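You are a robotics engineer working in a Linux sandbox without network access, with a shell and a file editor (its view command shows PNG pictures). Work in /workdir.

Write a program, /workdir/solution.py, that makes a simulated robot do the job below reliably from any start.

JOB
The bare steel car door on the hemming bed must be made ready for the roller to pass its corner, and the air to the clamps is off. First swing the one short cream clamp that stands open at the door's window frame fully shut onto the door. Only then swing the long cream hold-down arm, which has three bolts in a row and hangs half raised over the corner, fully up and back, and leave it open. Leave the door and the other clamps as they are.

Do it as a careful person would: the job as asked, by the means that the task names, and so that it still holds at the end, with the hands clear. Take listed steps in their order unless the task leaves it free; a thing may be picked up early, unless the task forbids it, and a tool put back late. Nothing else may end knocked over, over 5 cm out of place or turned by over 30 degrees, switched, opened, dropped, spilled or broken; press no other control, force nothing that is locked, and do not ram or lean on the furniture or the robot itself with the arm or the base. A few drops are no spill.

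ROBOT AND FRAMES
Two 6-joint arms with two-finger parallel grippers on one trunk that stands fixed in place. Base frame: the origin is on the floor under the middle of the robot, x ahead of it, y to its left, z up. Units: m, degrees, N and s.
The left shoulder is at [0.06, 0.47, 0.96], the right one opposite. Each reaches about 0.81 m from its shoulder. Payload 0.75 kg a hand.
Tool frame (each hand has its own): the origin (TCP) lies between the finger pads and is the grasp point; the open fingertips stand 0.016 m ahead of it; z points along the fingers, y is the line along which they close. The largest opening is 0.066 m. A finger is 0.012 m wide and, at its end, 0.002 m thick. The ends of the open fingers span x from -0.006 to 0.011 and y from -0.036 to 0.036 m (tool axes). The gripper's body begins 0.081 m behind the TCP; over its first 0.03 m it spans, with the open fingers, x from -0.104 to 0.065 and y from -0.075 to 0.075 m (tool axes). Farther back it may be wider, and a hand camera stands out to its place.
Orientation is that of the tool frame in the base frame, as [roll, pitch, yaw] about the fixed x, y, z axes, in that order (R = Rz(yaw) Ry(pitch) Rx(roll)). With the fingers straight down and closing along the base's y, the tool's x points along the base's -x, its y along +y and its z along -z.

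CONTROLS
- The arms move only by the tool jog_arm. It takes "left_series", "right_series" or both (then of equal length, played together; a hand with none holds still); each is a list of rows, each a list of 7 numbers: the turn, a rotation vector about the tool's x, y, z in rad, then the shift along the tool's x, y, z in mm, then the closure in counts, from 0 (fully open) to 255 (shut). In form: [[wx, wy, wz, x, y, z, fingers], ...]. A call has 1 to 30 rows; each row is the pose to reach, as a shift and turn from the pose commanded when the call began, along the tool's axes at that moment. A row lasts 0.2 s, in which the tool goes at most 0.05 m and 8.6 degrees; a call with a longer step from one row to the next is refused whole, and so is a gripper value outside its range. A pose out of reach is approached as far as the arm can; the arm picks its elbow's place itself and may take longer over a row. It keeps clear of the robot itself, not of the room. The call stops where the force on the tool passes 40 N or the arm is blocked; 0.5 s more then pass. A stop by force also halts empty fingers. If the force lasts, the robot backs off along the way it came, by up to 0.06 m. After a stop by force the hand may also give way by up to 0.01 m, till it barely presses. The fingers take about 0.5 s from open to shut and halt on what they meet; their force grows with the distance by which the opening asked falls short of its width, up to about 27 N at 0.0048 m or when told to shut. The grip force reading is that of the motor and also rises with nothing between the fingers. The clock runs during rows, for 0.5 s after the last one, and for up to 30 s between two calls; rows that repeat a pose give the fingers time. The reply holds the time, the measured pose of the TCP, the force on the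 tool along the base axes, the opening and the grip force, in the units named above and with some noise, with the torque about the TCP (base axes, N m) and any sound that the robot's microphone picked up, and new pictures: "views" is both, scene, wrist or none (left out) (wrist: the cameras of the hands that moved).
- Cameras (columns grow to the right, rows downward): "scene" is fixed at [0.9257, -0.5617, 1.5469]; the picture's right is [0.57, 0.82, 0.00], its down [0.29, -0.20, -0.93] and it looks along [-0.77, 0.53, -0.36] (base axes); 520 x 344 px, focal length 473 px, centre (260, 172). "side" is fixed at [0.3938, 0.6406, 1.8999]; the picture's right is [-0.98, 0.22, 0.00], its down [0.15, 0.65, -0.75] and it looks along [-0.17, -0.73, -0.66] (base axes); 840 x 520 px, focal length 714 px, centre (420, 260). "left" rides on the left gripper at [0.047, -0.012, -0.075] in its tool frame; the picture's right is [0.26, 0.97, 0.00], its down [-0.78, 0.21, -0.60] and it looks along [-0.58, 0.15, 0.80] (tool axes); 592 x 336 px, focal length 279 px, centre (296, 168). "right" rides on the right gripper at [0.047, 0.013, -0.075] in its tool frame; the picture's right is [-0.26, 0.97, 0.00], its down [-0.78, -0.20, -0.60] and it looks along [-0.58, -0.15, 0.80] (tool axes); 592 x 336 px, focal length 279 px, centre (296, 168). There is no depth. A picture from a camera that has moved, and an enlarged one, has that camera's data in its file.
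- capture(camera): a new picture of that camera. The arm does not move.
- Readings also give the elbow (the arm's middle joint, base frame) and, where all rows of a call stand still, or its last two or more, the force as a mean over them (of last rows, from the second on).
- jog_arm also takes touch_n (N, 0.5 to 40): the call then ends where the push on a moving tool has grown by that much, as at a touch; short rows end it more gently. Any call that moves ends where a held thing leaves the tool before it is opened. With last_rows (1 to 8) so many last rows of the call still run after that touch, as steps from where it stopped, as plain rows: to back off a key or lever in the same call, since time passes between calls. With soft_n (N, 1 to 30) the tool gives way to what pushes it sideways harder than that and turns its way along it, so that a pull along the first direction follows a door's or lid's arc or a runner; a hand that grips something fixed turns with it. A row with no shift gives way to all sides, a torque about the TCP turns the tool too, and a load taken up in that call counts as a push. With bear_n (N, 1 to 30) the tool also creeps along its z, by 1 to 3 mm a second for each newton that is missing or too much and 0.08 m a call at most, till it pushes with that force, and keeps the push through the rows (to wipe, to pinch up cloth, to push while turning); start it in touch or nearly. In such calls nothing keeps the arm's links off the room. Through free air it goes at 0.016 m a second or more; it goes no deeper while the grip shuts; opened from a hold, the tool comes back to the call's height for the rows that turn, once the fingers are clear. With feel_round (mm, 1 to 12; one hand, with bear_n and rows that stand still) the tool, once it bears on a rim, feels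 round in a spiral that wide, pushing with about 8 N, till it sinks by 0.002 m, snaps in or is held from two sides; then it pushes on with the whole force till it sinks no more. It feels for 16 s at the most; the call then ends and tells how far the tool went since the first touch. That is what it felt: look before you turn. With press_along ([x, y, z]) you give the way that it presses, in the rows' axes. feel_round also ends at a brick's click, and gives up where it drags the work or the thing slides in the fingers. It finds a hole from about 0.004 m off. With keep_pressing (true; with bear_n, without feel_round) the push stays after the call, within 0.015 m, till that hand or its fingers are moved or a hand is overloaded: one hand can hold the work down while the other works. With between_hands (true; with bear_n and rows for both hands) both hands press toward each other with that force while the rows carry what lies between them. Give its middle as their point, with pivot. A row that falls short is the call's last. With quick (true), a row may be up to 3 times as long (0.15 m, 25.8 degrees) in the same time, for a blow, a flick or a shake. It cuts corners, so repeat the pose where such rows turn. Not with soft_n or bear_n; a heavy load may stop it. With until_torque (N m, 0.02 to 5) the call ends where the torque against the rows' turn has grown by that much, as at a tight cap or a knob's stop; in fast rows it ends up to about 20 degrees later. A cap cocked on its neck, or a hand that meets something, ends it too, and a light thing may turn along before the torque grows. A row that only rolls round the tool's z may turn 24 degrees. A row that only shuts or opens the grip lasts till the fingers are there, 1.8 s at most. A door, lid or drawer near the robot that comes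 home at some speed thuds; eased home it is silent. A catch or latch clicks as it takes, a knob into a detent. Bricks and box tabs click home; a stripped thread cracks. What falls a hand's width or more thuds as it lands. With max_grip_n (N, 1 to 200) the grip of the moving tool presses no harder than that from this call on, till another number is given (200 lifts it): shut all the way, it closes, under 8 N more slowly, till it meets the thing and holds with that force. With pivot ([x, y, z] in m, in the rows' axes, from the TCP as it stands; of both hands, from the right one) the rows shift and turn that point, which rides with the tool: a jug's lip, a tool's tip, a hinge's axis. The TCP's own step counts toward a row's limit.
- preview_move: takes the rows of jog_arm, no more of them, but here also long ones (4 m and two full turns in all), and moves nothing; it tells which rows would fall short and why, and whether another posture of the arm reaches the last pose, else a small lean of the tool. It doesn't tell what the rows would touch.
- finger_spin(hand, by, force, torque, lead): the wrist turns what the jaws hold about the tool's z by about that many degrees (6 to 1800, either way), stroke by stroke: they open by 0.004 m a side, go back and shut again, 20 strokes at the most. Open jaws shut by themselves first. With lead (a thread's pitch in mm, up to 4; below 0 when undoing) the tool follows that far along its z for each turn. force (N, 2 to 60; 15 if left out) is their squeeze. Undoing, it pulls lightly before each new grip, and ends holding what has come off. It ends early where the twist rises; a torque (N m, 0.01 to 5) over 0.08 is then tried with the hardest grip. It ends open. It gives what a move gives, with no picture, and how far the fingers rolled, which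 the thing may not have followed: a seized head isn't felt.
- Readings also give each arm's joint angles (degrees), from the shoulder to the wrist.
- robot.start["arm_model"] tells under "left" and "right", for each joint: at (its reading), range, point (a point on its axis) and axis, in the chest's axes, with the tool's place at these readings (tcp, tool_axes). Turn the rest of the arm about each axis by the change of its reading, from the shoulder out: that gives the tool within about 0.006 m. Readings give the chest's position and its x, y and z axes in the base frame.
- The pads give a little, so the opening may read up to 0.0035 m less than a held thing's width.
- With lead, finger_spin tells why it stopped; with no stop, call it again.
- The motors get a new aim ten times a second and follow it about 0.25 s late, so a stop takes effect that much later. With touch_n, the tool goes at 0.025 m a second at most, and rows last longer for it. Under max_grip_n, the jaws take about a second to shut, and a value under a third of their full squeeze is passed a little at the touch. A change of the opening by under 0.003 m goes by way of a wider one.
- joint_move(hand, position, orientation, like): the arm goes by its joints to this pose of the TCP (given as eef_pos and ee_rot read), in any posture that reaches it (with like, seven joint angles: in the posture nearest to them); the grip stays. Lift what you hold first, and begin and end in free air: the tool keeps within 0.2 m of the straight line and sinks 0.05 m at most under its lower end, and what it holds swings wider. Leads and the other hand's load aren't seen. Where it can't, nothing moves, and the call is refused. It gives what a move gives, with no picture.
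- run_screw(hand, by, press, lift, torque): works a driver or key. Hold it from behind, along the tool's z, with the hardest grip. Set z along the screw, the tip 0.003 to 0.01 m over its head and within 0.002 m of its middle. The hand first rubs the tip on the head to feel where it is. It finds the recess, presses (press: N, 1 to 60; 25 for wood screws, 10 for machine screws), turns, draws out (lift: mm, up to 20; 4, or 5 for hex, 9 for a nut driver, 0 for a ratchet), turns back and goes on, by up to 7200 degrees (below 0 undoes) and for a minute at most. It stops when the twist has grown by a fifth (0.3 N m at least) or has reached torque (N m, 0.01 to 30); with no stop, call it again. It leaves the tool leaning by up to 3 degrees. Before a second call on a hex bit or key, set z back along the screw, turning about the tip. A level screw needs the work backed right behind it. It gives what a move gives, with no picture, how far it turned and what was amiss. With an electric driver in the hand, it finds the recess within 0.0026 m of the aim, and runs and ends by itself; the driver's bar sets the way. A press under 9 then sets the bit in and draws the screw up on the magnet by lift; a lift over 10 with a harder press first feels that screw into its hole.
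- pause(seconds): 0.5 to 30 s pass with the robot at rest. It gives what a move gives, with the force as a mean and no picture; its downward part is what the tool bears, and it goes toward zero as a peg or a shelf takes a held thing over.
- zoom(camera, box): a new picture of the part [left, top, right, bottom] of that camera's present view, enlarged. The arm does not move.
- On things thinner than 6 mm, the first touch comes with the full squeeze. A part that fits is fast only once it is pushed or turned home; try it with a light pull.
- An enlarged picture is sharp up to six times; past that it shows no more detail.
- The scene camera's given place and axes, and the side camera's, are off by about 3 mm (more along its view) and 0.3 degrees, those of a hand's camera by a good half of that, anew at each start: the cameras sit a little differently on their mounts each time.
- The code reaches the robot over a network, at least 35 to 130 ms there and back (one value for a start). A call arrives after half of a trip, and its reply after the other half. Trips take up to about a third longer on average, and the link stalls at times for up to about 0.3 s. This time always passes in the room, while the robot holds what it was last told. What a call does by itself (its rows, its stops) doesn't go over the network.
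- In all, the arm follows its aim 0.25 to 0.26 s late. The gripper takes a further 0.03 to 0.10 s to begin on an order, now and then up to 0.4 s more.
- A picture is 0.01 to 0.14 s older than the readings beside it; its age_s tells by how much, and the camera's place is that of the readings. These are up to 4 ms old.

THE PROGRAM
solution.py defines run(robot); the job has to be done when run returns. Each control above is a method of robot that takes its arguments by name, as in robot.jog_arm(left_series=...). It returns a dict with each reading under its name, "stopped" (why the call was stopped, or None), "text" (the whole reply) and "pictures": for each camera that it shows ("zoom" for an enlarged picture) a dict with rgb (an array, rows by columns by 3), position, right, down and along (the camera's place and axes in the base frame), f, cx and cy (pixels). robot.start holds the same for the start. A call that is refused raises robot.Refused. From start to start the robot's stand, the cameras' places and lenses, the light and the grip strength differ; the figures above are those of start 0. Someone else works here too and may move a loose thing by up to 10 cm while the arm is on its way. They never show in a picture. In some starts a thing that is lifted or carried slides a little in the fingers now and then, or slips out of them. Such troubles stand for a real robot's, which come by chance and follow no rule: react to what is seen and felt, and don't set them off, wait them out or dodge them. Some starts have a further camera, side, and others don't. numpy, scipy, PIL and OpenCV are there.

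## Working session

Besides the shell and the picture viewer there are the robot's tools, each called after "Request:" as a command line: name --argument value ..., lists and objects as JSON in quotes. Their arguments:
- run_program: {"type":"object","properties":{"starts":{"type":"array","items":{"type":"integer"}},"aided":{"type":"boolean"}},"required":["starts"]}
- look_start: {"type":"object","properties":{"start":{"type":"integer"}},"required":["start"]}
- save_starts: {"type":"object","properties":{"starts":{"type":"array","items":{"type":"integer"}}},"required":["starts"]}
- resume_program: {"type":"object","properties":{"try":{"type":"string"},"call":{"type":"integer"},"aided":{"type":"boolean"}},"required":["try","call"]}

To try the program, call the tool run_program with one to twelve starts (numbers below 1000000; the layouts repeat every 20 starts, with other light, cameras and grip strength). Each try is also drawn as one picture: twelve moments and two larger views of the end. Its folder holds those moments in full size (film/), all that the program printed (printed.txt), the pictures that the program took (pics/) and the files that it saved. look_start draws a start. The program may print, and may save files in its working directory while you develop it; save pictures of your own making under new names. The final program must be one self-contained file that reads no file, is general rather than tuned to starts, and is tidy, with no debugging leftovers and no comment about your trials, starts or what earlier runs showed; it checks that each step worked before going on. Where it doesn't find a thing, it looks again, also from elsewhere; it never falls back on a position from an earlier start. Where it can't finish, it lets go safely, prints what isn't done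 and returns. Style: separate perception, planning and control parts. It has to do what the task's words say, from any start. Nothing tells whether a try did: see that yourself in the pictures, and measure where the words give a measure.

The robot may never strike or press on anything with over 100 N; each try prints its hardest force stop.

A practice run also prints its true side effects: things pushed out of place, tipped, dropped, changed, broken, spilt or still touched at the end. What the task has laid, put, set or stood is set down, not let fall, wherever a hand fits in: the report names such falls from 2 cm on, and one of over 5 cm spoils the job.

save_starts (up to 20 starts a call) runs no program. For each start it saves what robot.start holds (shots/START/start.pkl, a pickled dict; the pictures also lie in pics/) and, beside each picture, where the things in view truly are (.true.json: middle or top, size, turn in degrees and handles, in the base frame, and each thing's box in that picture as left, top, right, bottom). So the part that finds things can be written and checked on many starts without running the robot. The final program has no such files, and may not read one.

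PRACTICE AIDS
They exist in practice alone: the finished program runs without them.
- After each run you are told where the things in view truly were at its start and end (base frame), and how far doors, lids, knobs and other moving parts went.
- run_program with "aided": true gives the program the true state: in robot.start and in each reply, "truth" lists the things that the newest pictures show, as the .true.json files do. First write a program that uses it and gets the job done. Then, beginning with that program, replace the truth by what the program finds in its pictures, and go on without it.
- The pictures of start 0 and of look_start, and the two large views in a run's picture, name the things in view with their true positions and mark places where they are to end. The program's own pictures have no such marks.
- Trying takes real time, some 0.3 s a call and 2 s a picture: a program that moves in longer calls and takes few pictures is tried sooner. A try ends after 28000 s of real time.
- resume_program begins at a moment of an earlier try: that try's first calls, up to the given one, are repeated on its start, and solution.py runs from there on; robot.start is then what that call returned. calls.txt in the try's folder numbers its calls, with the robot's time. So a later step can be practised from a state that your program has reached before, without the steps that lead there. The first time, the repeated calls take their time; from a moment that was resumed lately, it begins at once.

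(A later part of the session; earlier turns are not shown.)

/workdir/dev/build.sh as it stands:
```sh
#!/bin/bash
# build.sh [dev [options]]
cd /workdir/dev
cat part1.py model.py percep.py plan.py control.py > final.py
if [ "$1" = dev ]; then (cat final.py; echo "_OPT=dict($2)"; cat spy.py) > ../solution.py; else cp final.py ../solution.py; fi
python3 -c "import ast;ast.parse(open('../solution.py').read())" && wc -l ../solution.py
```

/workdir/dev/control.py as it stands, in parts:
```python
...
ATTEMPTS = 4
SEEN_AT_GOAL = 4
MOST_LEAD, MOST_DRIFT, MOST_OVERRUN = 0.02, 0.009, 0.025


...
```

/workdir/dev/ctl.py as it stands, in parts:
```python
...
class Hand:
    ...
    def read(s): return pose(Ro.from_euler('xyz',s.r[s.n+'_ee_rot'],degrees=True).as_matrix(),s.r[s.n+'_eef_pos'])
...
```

```bash
cd /workdir/dev; sed -n '/^def survey/,$p' control.py; tail -3 ../solution.py; ls ../runs | tail -6
```

```text
def survey(robot, hands):
    """Find the bed with the fixed cameras; then with the arms moved; then with the hands'."""
    fixed = [camera for camera in ("scene", "side") if camera in robot.start["pictures"]]

    def views():
        for camera in fixed:
            yield camera, View(robot.start["pictures"][camera])
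        for hand in hands.values():
            hand.move(survey_pose(hand.side))
        for camera in fixed:
            yield camera, View(robot.capture(camera=camera)["pictures"][camera])
        hand_views = [(hand.side, hand.view()) for hand in hands.values()]
        for hand in hands.values():
            hand.doubt = STRAYED_HAND_CAMERA
        yield from hand_views

    for camera, view in views():
        found = find_bed(robot, camera, view)
        if found:
            return found
    raise Trouble("no camera shows the hold-down arm on the bed")


def look(hand, plan, span):
    """Sight the plan's mechanism from where the hand is."""
    view = hand.view()
    return sight(view, plan.mechanism, hand.reading @ inv(hand.pose) @ plan.hinge, span)


def inspect(hand, plan, angle):
    """Measure the lever's angle with the hand's camera, and with it the hand's true pose.
    A weak sighting counts only when one from another viewpoint agrees with it."""
    weak = []
    for viewpoint in filter(hand.reaches, plan.viewpoints(angle)):
        hand.move(viewpoint)
        seen = look(hand, plan, (max(angle - 50, 0), plan.mechanism.travel))
        if seen.trusted or any(map(seen.agrees_with, weak)):
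            hand.calibrate(plan.hinge @ inv(seen.hinge) @ hand.reading)
            return seen.angle
        weak.append(seen)
        hand.doubt = STRAYED_HAND_CAMERA
    raise Trouble(f"the {hand.side} hand's camera doesn't find the {plan.mechanism.name}")


def swing(hand, plan, angle, after_leg):
    """Carry the lever along its arc, and then on in short legs until it stalls at its stop.
    Gives the angle reached, and whether the stop was felt."""
    per_metre = plan.degrees_per_metre
    aim, stops, progress = angle, 0, []
    while stops < ATTEMPTS and (angle - plan.goal) / per_metre < MOST_OVERRUN:
        rows = int(np.clip((plan.goal - aim) / per_metre / ON_LEVER - 1, 1, 10))
        aims = aim + per_metre * ON_LEVER * np.arange(1, rows + 1)
        went_through = hand.follow([plan.on_lever(a) for a in aims], SLOW)
        angle = plan.angle_at(hand.pose)
        after_leg(angle)
        if not went_through:
            aim, stops, progress = angle, stops + 1, []
            continue
        aim, progress = aims[-1], progress + [angle / per_metre]
        if len(progress) > 3 and progress[-1] - progress[-4] < 0.003:
            hand.follow([plan.on_lever(angle + 0.005 * per_metre)], SLOW)
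            return angle, True
    return angle, False


def push_clamp(hand, plan, angle):
    def keep_on_lever(reached):
        if abs(hand.steer(plan.on_lever(reached), plan.hinge[:3, 1])) > MOST_DRIFT:
            raise Trouble(f"the fingers slide off the lever at {reached:.0f} degrees")

    try:
        hand.move(plan.on_lever(angle, gap=0.035))
        hand.grip(SHUT)
        hand.move(plan.on_lever(angle, gap=0.015), SLOW, within=0.004)
        return swing(hand, plan, angle, keep_on_lever)
    finally:
        hand.move(plan.lifted(hand.pose), FAST / 2)
        hand.move(plan.gate)


def raise_hold_down(hand, plan, angle):
    def check_grip(reached):
        if not BLOCK_WIDTHS[0] < hand.opening < BLOCK_WIDTHS[1]:
            raise Trouble(f"the fingers aren't on the block at {reached:.0f} degrees")

    hand.move(plan.block_viewpoint(angle))
    seen = look(hand, plan, (angle - 2, angle + 2))
    true_pose = plan.hinge @ swung(angle - seen.angle) @ inv(seen.hinge) @ hand.reading
    if seen.trusted and norm((true_pose - hand.pose)[:3, 3]) < 0.015:
        hand.calibrate(true_pose)
    try:
        hand.move(plan.on_lever(angle, gap=0.04), SLOW, within=0.008)
        hand.move(plan.on_lever(angle), SLOW, within=0.004)
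        hand.grip(SHUT)
        check_grip(angle)
        return swing(hand, plan, angle, check_grip)
    finally:
        hand.grip(OPEN)
        hand.move(plan.on_lever(plan.angle_at(hand.pose), gap=0.07), SLOW, within=0.025)


def work(hand, plan, angle, stroke):
    """Repeat a stroke until the lever has been both felt and seen at its goal."""
    for _ in range(ATTEMPTS):
        try:
            angle, felt_stop = stroke(hand, plan, angle)
        except Trouble as trouble:
            print(f"Trouble at the {plan.mechanism.name}: {trouble}.")
            felt_stop = False
        if not felt_stop:
            hand.doubt = STRAYED_HAND_CAMERA
        angle = inspect(hand, plan, angle)
        if felt_stop and abs(angle - plan.goal) < SEEN_AT_GOAL:
            return
    raise Trouble(f"the {plan.mechanism.name} stays at about {angle:.0f} degrees")


def shut_open_clamp(hands, bed, clamps):
    for plan in (ClampPlan(clamp, bed) for clamp in clamps):
        hand = hands[plan.side]
        if not hand.reaches(plan.gate):
            continue
        try:
            hand.move(plan.gate)
            angle = inspect(hand, plan, plan.mechanism.travel / 2)
            if angle > LEAST_OPEN_ANGLE:
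                return work(hand, plan, angle, push_clamp)
        finally:
            hand.move(hand.rest)
    raise Trouble("no short clamp within reach stands open")


def open_hold_down(hands, bed, angle):
    plan = HoldDownPlan(bed)
    hand = hands[plan.side]
    try:
        hand.move(plan.gate)
        work(hand, plan, inspect(hand, plan, angle), raise_hold_down)
    finally:
        hand.move(hand.rest)


def run(robot):
    hands = {side: Hand(robot, side) for side in ("right", "left")}
    to_do = "shutting the open clamp and swinging the hold-down arm back"
    try:
        bed, angle, clamps = survey(robot, hands)
        shut_open_clamp(hands, bed, clamps)
        to_do = "swinging the hold-down arm back"
        open_hold_down(hands, bed, angle)
        print("Done: the clamp is shut, the hold-down arm is open and the hands are clear.")
    except (Trouble, robot.Refused) as trouble:
        print(f"Not done: {to_do} ({trouble}).")
            if _once('slip',2): print('FAULT slip'); h.closure=OPEN; h.play([h.commanded]*3)
        return _follow(h,path,step,dwell)
    Hand.follow=_follow2
014_start3
014_start4
015_start0
015_start1
015_start2
015_start6
```

```bash
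cd /workdir/runs; sed -n '/^  r follow<_follow2<move .*t *1[0-9][0-9]\./,$p' 015_start0/trace.txt | cut -c1-200 | head -100
```

```text
  r follow<_follow2<move         n5  t111.1 at [ 188.8 -377.5 1232. ] err [-0.6  4.5  0.3] [-0.4 -0.4  0.4] F 11 [2.7 5.9 8.5] w65.9 
  r follow<_follow2<move         n7  t113.1 at [ 181.4 -248.9 1199.8] err [-2.6 -1.6 -1.9] [-0.9 -0.2  0. ] F 12 [-0.9 -8.3 -8.5] w65.9 
  r grip<view<look               n3  t114.3 at [ 181.4 -248.5 1200. ] err [-2.6 -1.2 -1.7] [-0.9 -0.2  0. ] F 12 [-0.7 -8.1 -8.6] w65.9 
SIGHT long h hand ang 55.6 true 55.5 m 0.68 ev 335 OK hinge [ 349.3 -272.9 1003. ] moved [12.3 -8.5  1.2] [-3.4  0.1  0.1] 46.6s
CAL right [-12.7  -2.9  -0.4] [-3.  -0.5  1.5]
  r follow<_follow2<move         n9  t146.7 at [ 322.7 -197.4 1227. ] err [-3.8  0.8 -1.3] [-0.4  0.  -0. ] F 9 [-4.4 -6.8 -3.9] w65.9 
  r grip<view<look               n3  t147.9 at [ 322.8 -197.3 1227. ] err [-3.7  0.9 -1.3] [-0.4  0.  -0. ] F 8 [-3.5 -6.2 -3.2] w65.9 
SIGHT long h hand ang 57.7 true 55.5 m 0.66 ev 123 OK hinge [ 342.3 -298.6 1009.9] moved [ -7.  -24.    3.6] [-4.   3.3 -0.9] 3.0s
  r follow<_follow2<move         n7  t151.4 at [ 353.7 -194.1 1209.5] err [-0.9  7.7 -8.9] [-2.1  0.5 -0.1] F 16 [ 3.1 14.5  5.4] w65.9 
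  r follow<_follow2<move         n4  t152.8 at [ 354.4 -200.9 1216.6] err [-0.8  7.1 -8.9] [-1.8  0.3 -0.1] F 12 [ 2.1 10.9  4.1] w65.9 
  r follow<_follow2<move         n7  t154.8 at [ 389.9 -212.4 1215. ] err [-2.8  0.4  2.7] [-0.3 -0.5 -0.1] F 4 [-1.9 -0.2  3.7] w65.9 
  r follow<_follow2<move         n4  t156.1 at [ 392.1 -208.1 1206.2] err [-2.3  0.1  1.8] [-0.2 -0.3 -0.2] F 6 [-1.2  1.3  5.7] w65.9 
  r grip<raise_hold_down<work    n3  t158.8 at [ 393.1 -208.4 1205.9] err [-1.3 -0.2  1.5] [-0.6 -0.5 -0.2] F 4 [ 0.7 -2.6  2.3] w31.1 
FAULT stop
  r _follow2<swing<raise_hold_do n10 t159.9 at [ 393.2 -208.4 1205.8] err [-5.7 39.1 -4.4] [-11.6  -1.6   0.2] F 5 [-0.7 -4.  -3.6] w31.1 stopped in row 3 (right hand): the force on the tool changed b
      angle 56.2 off [ 0.2 -1.   0.1]
  r follow<_follow2<swing        n10 t162.6 at [ 393.6 -229.1 1209.4] err [-3.2 18.9 -1.6] [-1.6 -0.3  2.5] F 28 [ 4.3 25.5 11. ] w33.4 
      angle 61.8 off [-0.3  1.   0.1]
FAULT slip
  r _follow2<swing<raise_hold_do n3  t164.0 at [ 398.8 -242.9 1207.5] err [ 2.   5.1 -3.5] [-0.3  0.1 -0.3] F 13 [ 7.6 10.6  3.3] w66.1 
  r follow<_follow2<swing        n10 t166.7 at [ 398.4 -270.6 1202.2] err [-2.9 17.1 -6.5] [-0.2  0.7  1.9] F 22 [ 0.8 21.4  5.9] w66.1 
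      angle 73.6 off [ 0.9  0.9 -8.4]
  r grip<raise_hold_down<work    n3  t167.8 at [ 398.4 -271.  1202.3] err [-2.9 16.7 -6.4] [-0.2  0.7  1.8] F 20 [ 1.  19.7  4.7] w66.1 
      angle 73.6 off [ 0.5  1.  -8.3]
  r follow<_follow2<move         n12 t170.8 at [ 335.4 -269.2 1233.6] err [ 0.6  1.6 -3.9] [-0.3  0.1 -0.5] F 8 [ 2.7 -2.3 -7.7] w66.1 
Trouble at the long hold-down arm: the fingers aren't on the block at 74 degrees.
  r follow<_follow2<move         n10 t173.5 at [ 195.9 -246.3 1204. ] err [-0.9 -1.3  1.9] [ 0.3 -0.7 -0.3] F 15 [ -0.8  -7.9 -13. ] w66.1 
  r grip<view<look               n3  t174.7 at [ 195.4 -245.8 1204. ] err [-1.4 -0.8  1.9] [ 0.3 -0.7 -0.2] F 13 [ -0.4  -7.6 -10.4] w66.1 
SIGHT long h hand ang 63.3 true 63.0 m 0.71 ev 322 OK hinge [ 348.6 -275.1 1002.8] moved [-0.6 -1.8 -0.3] [-0.3  0.3 -0. ] 38.2s
CAL right [-13.1  -2.3  -0.7] [-3.3 -0.8  1.7]
  r follow<_follow2<move         n7  t206.7 at [ 327.4 -231.5 1236.1] err [-3.  -2.   0.8] [ 0.3 -0.1 -0.3] F 15 [ -6.7 -10.2  -9.3] w66.1 
  r grip<view<look               n3  t207.9 at [ 327.5 -231.5 1236.3] err [-2.9 -2.   1. ] [ 0.4 -0.  -0.2] F 14 [-6.4 -9.3 -8.8] w66.1 
SIGHT long h hand ang 65.1 true 63.0 m 0.66 ev 121 OK hinge [ 341.5 -299.4 1006.7] moved [ -7.  -22.3   2. ] [-3.6  2.1 -0.4] 1.9s
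  r follow<_follow2<move         n7  t211.2 at [ 359.1 -227.9 1220.1] err [ 0.7  3.9 -4.5] [-0.6  0.3 -0.4] F 15 [ 4.4 13.5  6.2] w66.1 
  r follow<_follow2<move         n7  t213.2 at [ 393.6 -237.4 1216.1] err [-2.  -2.7  5.8] [ 0.6 -0.6 -0.3] F 5 [-2.1  0.8  4.6] w66.1 
  r follow<_follow2<move         n3  t214.4 at [ 395.6 -236.  1212. ] err [-1.6 -3.4  6.4] [ 0.7 -0.5 -0.5] F 8 [-2.2  1.2  7.1] w66.1 
  r grip<raise_hold_down<work    n3  t217.3 at [ 397.1 -239.8 1212.9] err [-0.1 -7.2  7.3] [-0.1 -0.9 -1. ] F 8 [-3.1 -7.1  2.9] w30.7 
  r follow<_follow2<swing        n10 t219.9 at [ 398.3 -262.2 1213.9] err [-3.5 10.1  7.9] [-1.2 -1.4  1.8] F 22 [-1.5 17.  14.4] w32.5 
      angle 70.8 off [-0.3  0.5  2.5]
  r follow<_follow2<swing        n10 t222.4 at [ 401.  -308.8 1210.3] err [-5.3  2.5 11.5] [-0.2 -1.4  1. ] F 18 [-9.3  8.1 13.6] w32.5 
      angle 83.4 off [-1.4  3.1  5.1]
  r follow<_follow2<swing        n7  t224.4 at [ 401.4 -336.3 1204. ] err [-7.9  1.1 14.6] [-0.1 -1.8  1. ] F 25 [-21.7   4.5  12.5] w32.5 
      angle 90.8 off [-3.1  5.8  7. ]
  r follow<_follow2<swing        n1  t225.3 at [ 401.6 -340.6 1202.9] err [-8.1  0.5 15.1] [ 0.1 -1.9  0.9] F 25 [-20.8   4.3  13.2] w32.5 
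      angle 92.0 off [-3.3  6.1  7.6]
  r follow<_follow2<swing        n1  t226.2 at [ 401.6 -345.  1201.4] err [-8.5 -0.3 15.3] [ 0.3 -2.1  0.7] F 28 [-25.5   2.   12.4] w32.5 
      angle 93.2 off [-3.7  6.6  7.8]
  r follow<_follow2<swing        n1  t227.0 at [ 401.6 -348.5 1200.2] err [-8.9 -0.3 15.9] [ 0.1 -2.   1. ] F 28 [-24.8   3.2  13.4] w32.5 
      angle 94.2 off [-3.8  7.   8.1]
  r follow<_follow2<swing        n1  t227.8 at [ 401.8 -352.3 1198.8] err [-9.1 -0.5 16.4] [ 0.2 -2.3  0.7] F 31 [-27.3   2.4  13.4] w32.5 
      angle 95.2 off [-4.3  7.3  8.3]
  r follow<_follow2<swing        n1  t228.6 at [ 401.7 -355.6 1197.5] err [-9.6 -0.3 17. ] [ 0.1 -2.3  1. ] F 32 [-29.1   1.2  12.7] w32.5 
      angle 96.2 off [-4.3  7.7  8.6]
  r follow<_follow2<swing        n1  t229.3 at [ 401.7 -358.8 1196.4] err [-10.   -0.1  17.8] [ 0.  -2.5  0.6] F 32 [-28.6   1.7  14.5] w32.5 
      angle 97.0 off [-4.9  8.1  8.8]
  r follow<_follow2<swing        n1  t230.1 at [ 401.8 -362.8 1194.7] err [-10.3  -0.7  18.2] [ 0.  -2.5  0.9] F 34 [-30.9  -0.2  13.9] w32.5 
      angle 98.2 off [-5.1  8.5  9.2]
  r follow<_follow2<swing        n1  t231.0 at [ 401.8 -366.8 1193. ] err [-10.7  -1.3  18.6] [ 0.1 -2.4  0.9] F 33 [-30.5  -0.3  13.7] w32.5 
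      angle 99.4 off [-5.2  8.9  9.6]
  r follow<_follow2<swing        n1  t232.0 at [ 401.7 -370.3 1191.3] err [-11.2  -1.5  19.1] [ 0.  -2.6  0.6] F 36 [-32.5  -0.1  15.4] w32.4 
      angle 100.4 off [-5.5  9.4  9.8]
  r follow<_follow2<swing        n1  t232.8 at [ 401.9 -370.6 1191.1] err [-11.4   1.5  21.1] [-0.3 -3.1  1.4] F 34 [-28.6   3.3  17.8] w32.9 
      angle 100.4 off [-5.9  9.3  9.6]
  r follow<_follow2<swing        n1  t233.6 at [ 402.4 -370.7 1190.7] err [-11.2   4.7  23. ] [-0.4 -3.5  1.7] F 34 [-28.4   5.4  17.7] w33.4 
      angle 100.6 off [-5.4  8.8  9.6]
  r follow<_follow2<swing        n1  t234.9 at [ 402.7 -371.2 1190.3] err [-11.3   7.4  24.9] [-0.1 -3.8  2.4] F 31 [-23.6   3.4  20.2] w34.5 
      angle 100.6 off [-5.9  8.5  9.2]
  r grip<raise_hold_down<work    n3  t236.3 at [ 408.3 -379.1 1179.9] err [-5.7 -0.5 14.5] [ 1.4 -1.9 -0. ] F 15 [-13.3  -1.1   5.8] w66.1 
      angle 104.0 off [-4.   3.9  5.5]
  r follow<_follow2<move         n11 t239.0 at [ 352.1 -387.4 1192.5] err [ 1.8 -0.8 -4.4] [ 0.4  0.4 -0.7] F 7 [ 6.  -1.1 -2.8] w66.1 
Trouble at the long hold-down arm: the fingers aren't on the block at 101 degrees.
  r follow<_follow2<move         n10 t241.7 at [ 200.2 -260.5 1198.8] err [-0.4 -1.7  1. ] [ 0.5 -0.7 -0.3] F 14 [  1.1  -8.5 -11.4] w66.1 
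  r grip<view<look               n3  t242.8 at [ 200.1 -260.4 1199. ] err [-0.5 -1.6  1.2] [ 0.5 -0.7 -0.3] F 13 [  0.   -6.6 -11.1] w66.1 
SIGHT long h hand ang 95.2 true 95.0 m 0.66 ev 302 OK hinge [ 346.7 -275.2 1002.2] moved [-2.  -0.5  0.3] [0.3 0.2 0.3] 33.5s
CAL right [-11.8   0.2  -1.5] [-2.8 -1.   1.9]
  r follow<_follow2<move         n8  t275.1 at [ 345.3 -357.9 1213.8] err [-0.1 -0.4 -0.8] [ 0.4  0.3 -0.5] F 10 [5.5 3.1 7.9] w66.1 
  r grip<view<look               n3  t276.3 at [ 345.3 -357.9 1213.7] err [-0.1 -0.4 -0.9] [ 0.4  0.3 -0.5] F 10 [5.8 4.  7.1] w66.1 
SIGHT long h hand ang 97.1 true 95.0 m 0.68 ev 126 OK hinge [ 339.4 -295.7  996.6] moved [ -6.6 -18.4  -1.5] [-2.6 -1.5  0.2] 1.2s
  r follow<_follow2<move         n7  t279.7 at [ 374.  -354.  1200.8] err [ 1.4 -0.8 -1.8] [ 0.2  0.6 -0.6] F 12 [6.7 6.1 7.8] w66.1 
  r follow<_follow2<move         n8  t281.9 at [ 404.2 -351.2 1188.7] err [-4.7 -3.6  2. ] [ 0.7 -0.  -0.7] F 14 [-13.5  -3.3  -2. ] w66.1 
  r follow<_follow2<move         n3  t283.0 at [ 404.7 -351.2 1189.1] err [-6.6 -4.8  0.4] [ 1.3  0.3 -1. ] F 28 [-23.5 -10.3 -11.5] w66.1 
  r grip<raise_hold_down<work    n3  t286.2 at [ 405.4 -363.5 1187. ] err [ -5.9 -17.1  -1.7] [ 0.1  0.9 -3. ] F 37 [-32.1 -17.3  -4.5] w29.8 
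  r follow<_follow2<swing        n1  t287.0 at [ 405.5 -363.6 1187.1] err [ -6.2 -13.6   0.2] [-0.5  0.8 -2.5] F 30 [-28.7  -8.2   5.2] w29.9 
      angle 99.0 off [-1.5  3.3  2.2]
  r follow<_follow2<swing        n1  t287.8 at [ 405.2 -364.  1187.3] err [ -6.9 -10.5   2.2] [-0.6  0.3 -1.6] F 27 [-26.3  -4.2   6.1] w29.9 
      angle 99.2 off [-1.2  3.7  2.7]
  r follow<_follow2<swing        n1  t289.1 at [ 405.2 -364.4 1187.5] err [-7.3 -7.4  4.3] [-0.7 -0.2 -0.9] F 29 [-27.7  -3.4   9.2] w30.4 
      angle 99.2 off [-1.6  3.7  2.9]
  r follow<_follow2<swing        n1  t289.9 at [ 405.1 -366.6 1186.7] err [-7.8 -6.1  5.5] [-0.8 -0.3 -0.5] F 31 [-30.2  -2.1   8.4] w30.5 
      angle 99.8 off [-1.9  4.1  3.2]
  r follow<_follow2<swing        n1  t290.7 at [ 405.1 -369.1 1185.7] err [-8.4 -3.9  7.4] [-1.2 -0.6 -0.2] F 31 [-29.4   0.8  11.2] w31.1 
  r grip<raise_hold_down<work    n3  t292.1 at [ 403.7 -357.6 1192.2] err [-9.8  7.6 13.9] [ 2.5 -1.7  1.2] F 26 [-23.5   7.9   6.1] w64.0 
      angle 97.0 off [-1.7  4.4  3.8]
  r follow<_follow2<move         n12 t295.1 at [ 350.  -362.9 1208.1] err [ 1.4 -0.1 -5.6] [ 0.2  0.6 -0.5] F 8 [ 4.6 -0.5 -6.2] w65.9 
  r follow<_follow2<move         n10 t297.7 at [ 209.1 -333.6 1201.8] err [-1.  -1.   1.1] [ 0.4 -0.7 -0.4] F 13 [ -0.8  -6.3 -11. ] w65.9 
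  r grip<view<look               n3  t298.9 at [ 209.1 -333.5 1202. ] err [-1.  -0.9  1.3] [ 0.4 -0.7 -0.4] F 11 [-0.6 -5.9 -9.4] w65.9 
SIGHT long h hand ang 95.2 true 95.0 m 0.66 ev 283 OK hinge [ 337.5 -276.   998.1] moved [-8.6 -0.4  0.2] [ 0.2 -0.1  0. ] 2.0s
CAL right [-3.   1.2 -1.2] [-2.7 -0.9  1.8]
  r follow<_follow2<move         n7  t303.0 at [ 226.2 -468.1 1160.4] err [-1.6 -0.5  3.4] [ 0.9 -1.6 -0.5] F 5 [1.2 0.2 4.6] w65.9 
Done: the clamp is shut, the hold-down arm is open and the hands are clear.
```

```bash
cd /workdir/dev; python3 - <<'E'
def sub(f,a,b,n=1):
    s=open(f).read(); assert s.count(a)==n,(f,a,s.count(a)); open(f,'w').write(s.replace(a,b))
sub('control.py','norm((true_pose - hand.pose)[:3, 3]) < 0.015:','norm((true_pose - hand.pose)[:3, 3]) < MOST_CORRECTION:')
sub('control.py','''SEEN_AT_GOAL = 4
MOST_LEAD, MOST_DRIFT, MOST_OVERRUN = 0.02, 0.009, 0.025
''','''SEEN_AT_GOAL = 4           # degrees between the lever and its goal, in a picture
MOST_LEAD = 0.02           # of the command over the goal, when steering
MOST_DRIFT = 0.009         # of the fingers across the clamp's lever
MOST_OVERRUN = 0.025       # of the tool past the place where the lever should stop
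MOST_CORRECTION = 0.022    # of the hand's pose by the close look at the block
''')
E
./build.sh; cd ..; awk 'length>100' solution.py; python3 -m pyflakes solution.py 2>&1 | head; grep -n -i -E "open\(|pickle|json|truth|debug|start [0-9]|trial|spy|_OPT|FAULT" solution.py; sed -n '/- planning/,/^def survey(/p' solution.py; md5sum solution.py
```

```text
864 ../solution.py
python3.13: No module named pyflakes
# ------------------------------------------------------------------------------ planning

FINGERTIP = np.array([2.5, 0, 16]) * MM
PUSH_POINT = np.array([74, 0, 21]) * MM
GRIP_ON_BLOCK = PLATE @ frame(np.array([-8, 3, 24]) * MM) @ turn(Y, 180)
BLOCK_WIDTHS = (0.021, 0.034)
SHOULDERS = {"left": np.array([0.06, 0.47, 0.96]), "right": np.array([0.06, -0.47, 0.96])}
WRIST, EASY_REACH = -0.2 * Z, 0.565


def pitched(place, pitch):
    """A tool pose whose fingers point along x, pitched below the level, and close along y."""
    return frame(place) @ turn(Y, 90 + pitch)


def straight(start, goal, step):
    """Poses along the straight line to the goal, at most a step and 6 degrees apart."""
    shift, spin = goal[:3, 3] - start[:3, 3], rotation_vector(goal @ inv(start))
    count = int(max(norm(shift) / step, np.degrees(norm(spin)) / 6)) + 1
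    return [nudged(start, part * shift, part * spin, start[:3, 3])
            for part in np.arange(1, count + 1) / count]


def survey_pose(side):
    """Over the robot's own stand, with the hand's camera looking out over the bed."""
    aside, heading = (0.3, -50) if side == "left" else (-0.36, 20)
    return frame((0.19, aside, 1.24)) @ turn(Z, heading) @ pitched((0, 0, 0), 65)


class Plan:
    """Tool poses for bringing a mechanism's lever to its goal angle. The hand comes in by
    the gate, looks from the viewpoints, and moves the lever through the on_lever poses."""

    def __init__(self, mechanism, bed, goal):
        self.mechanism, self.hinge, self.goal = mechanism, bed @ mechanism.mount, goal
        self.side = "left" if self.hinge[1, 3] > 0 else "right"

    def on_lever(self, angle, gap=0):
        raise NotImplementedError

    def eased(self, pose):
        """The pose, leaned about its TCP just so far that the arm needn't stretch."""
        place, shoulder = pose[:3, 3], SHOULDERS[self.side]
        axis = unit(np.cross(shoulder - place, pose[:3, 2]))
        leaned = [nudged(pose, 0, lean * axis, place) for lean in np.radians(np.arange(25))]
        return min(leaned, key=lambda p: max(norm(apply(p, WRIST) - shoulder), EASY_REACH))

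    def angle_at(self, pose):
        """The lever angle at which the plan brings the tool nearest to this pose."""
        angles = np.arange(-30, self.mechanism.travel + 30, 0.2)
        return min(angles, key=lambda angle: norm((self.on_lever(angle) - pose)[:3, 3]))

    @property
    def degrees_per_metre(self):
        """How the lever's angle changes as the tool moves toward the goal."""
        toward_goal = np.sign(self.goal - self.mechanism.travel / 2)
        return toward_goal / norm((self.on_lever(1) - self.on_lever(0))[:3, 3])


class ClampPlan(Plan):
    """Push a short clamp shut with the tips of the shut fingers."""

    def __init__(self, clamp, bed):
        super().__init__(clamp, bed, goal=0)
        self.gate = self.hinge @ pitched((-0.11, 0, 0.165), 70)

    def viewpoints(self, angle):
        behind = [pitched((-0.115, 0, 0.11), 70), pitched((-0.105, 0, 0.085), 65),
                  pitched((-0.125, 0.03, 0.13), 72), pitched((-0.125, -0.03, 0.13), 72)]
        above = [pitched((-0.05, 0, 0.135), 80)]
        return [self.hinge @ pose for pose in (behind + above if angle > 45 else above + behind)]

    def on_lever(self, angle, gap=0):
        tip = apply(swung(angle), PUSH_POINT + gap * Z)
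        return self.hinge @ pitched(tip, 70 - 0.15 * angle) @ frame(-FINGERTIP)

    def lifted(self, pose):
        """Straight above the pose, out of the lever's sweep."""
        return self.eased(frame((self.hinge[2, 3] + 0.145 - pose[2, 3]) * Z) @ pose)


class HoldDownPlan(Plan):
    """Swing the hold-down arm back, holding the block that bears its three bolts."""

    def __init__(self, bed):
        super().__init__(HOLD_DOWN, bed, goal=HOLD_DOWN.travel)
        self.bed = bed
        self.gate = bed @ pitched((-0.16, -0.1, 0.23), 65)

    def viewpoints(self, angle):
        lever_aside = 0.145 - 0.002 * angle
        places = (-0.15, 0, 0.2), (-0.17, 0.04, 0.22), (-0.17, -0.04, 0.18), (-0.13, 0, 0.17)
        return [self.bed @ pitched(place + lever_aside * Y, 65) for place in places]

    def on_lever(self, angle, gap=0):
        return self.hinge @ swung(angle) @ GRIP_ON_BLOCK @ frame(-gap * Z)

    def block_viewpoint(self, angle):
        return self.eased(self.on_lever(angle, gap=0.07) @ turn(Y, 25))


# ------------------------------------------------------------------------------- control

OPEN, SHUT = 0, 255
MOST_ROWS = 30
FAST, SLOW, ON_LEVER = 0.03, 0.008, 0.004    # m a row
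ATTEMPTS = 4
SEEN_AT_GOAL = 4           # degrees between the lever and its goal, in a picture
MOST_LEAD = 0.02           # of the command over the goal, when steering
MOST_DRIFT = 0.009         # of the fingers across the clamp's lever
MOST_OVERRUN = 0.025       # of the tool past the place where the lever should stop
MOST_CORRECTION = 0.022    # of the hand's pose by the close look at the block


class Trouble(Exception):
    """A step didn't work."""


class Hand:
    """One arm, steered by where its camera says that the tool truly is. Offset and twist
    lead from the reading to the true pose; lead makes up for the sag of the joints."""

    def __init__(self, robot, side):
        self.robot, self.side, self.reply = robot, side, robot.start
        self.commanded, self.closure = self.reading, OPEN
        self.rest = frame(-0.08 * X) @ self.reading
        self.offset, self.twist, self.lead = np.zeros(3), np.eye(4), np.zeros(3)
        self.doubt = HAND_CAMERA

    @property
    def reading(self):
        place, angles = (self.reply[f"{self.side}_{key}"] for key in ("eef_pos", "ee_rot"))
        return frame(place, roll_pitch_yaw(angles))

    @property
    def pose(self):
        return frame(self.offset) @ self.reading @ self.twist

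    @property
    def opening(self):
        return self.reply[f"{self.side}_grip_width"]

    def calibrate(self, true_pose):
        self.offset = true_pose[:3, 3] - self.reading[:3, 3]
        self.twist = frame(axes=self.reading[:3, :3].T @ true_pose[:3, :3])
        self.doubt = HAND_CAMERA

    def relax(self):
        self.commanded, self.lead = self.reading, np.zeros(3)

    def series(self, commands):
        steps = [inv(self.commanded) @ command for command in commands]
        rows = [np.r_[rotation_vector(step), step[:3, 3] / MM].tolist() for step in steps]
        return {f"{self.side}_series": [row + [self.closure] for row in rows]}

    def reaches(self, pose):
        return "fall short" not in self.robot.preview_move(**self.series([pose]))["text"]

    def play(self, commands, **options):
        """Play commanded poses, one a row. False if the robot stopped on the way."""
        for first in range(0, len(commands), MOST_ROWS):
            part = commands[first:first + MOST_ROWS]
            self.reply = self.robot.jog_arm(**self.series(part), **options)
            if self.reply["stopped"]:
                self.relax()
                return False
            self.commanded = part[-1]
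        return True

    def follow(self, path, step, dwell=0):
        """Go through true poses. False if the robot stopped on the way."""
        commands = [self.commanded]
        for pose in path:
            command = frame(self.lead - self.offset) @ pose @ inv(self.twist)
            commands += straight(commands[-1], command, step)
        return self.play(commands[1:] + commands[-1:] * dwell)

    def move(self, goal, step=FAST, within=0.015):
        """Go straight to a pose through free air, and correct until the tool is there. The
        joints' friction alone can cause a stop, so creep on after one while that gains way."""
        left_at_stop = np.inf
        for _ in range(ATTEMPTS):
            went_through = self.follow([goal], step, dwell=2)
            miss = (goal - self.pose)[:3, 3]
            if norm(miss) < within:
                return
            if went_through and norm(miss) < 0.04:
                self.lead += 0.8 * miss
            elif not went_through and norm(miss) < left_at_stop - 0.005:
                left_at_stop, step = norm(miss), SLOW
            else:
                break
        if norm(miss) > 0.015:
            self.relax()
            raise Trouble(f"the {self.side} hand fell {norm(miss):.3f} m short of its goal")

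    def steer(self, goal, axis):
        """Lean the next commands against a drift along one axis. Gives that drift."""
        drift = axis @ (self.pose - goal)[:3, 3]
        self.lead = np.clip(self.lead - 0.7 * drift * axis, -MOST_LEAD, MOST_LEAD)
        return drift

    def grip(self, closure):
        self.closure = closure
        for _ in range(ATTEMPTS):
            if self.play([self.commanded] * 3, max_grip_n=20):
                return

    def view(self):
        self.grip(OPEN)
        picture = self.robot.capture(camera=self.side)["pictures"][self.side]
        return View(picture, self.doubt, self.reading)


def survey(robot, hands):
451edead40ec2db6bcb62dad66145264  solution.py
```

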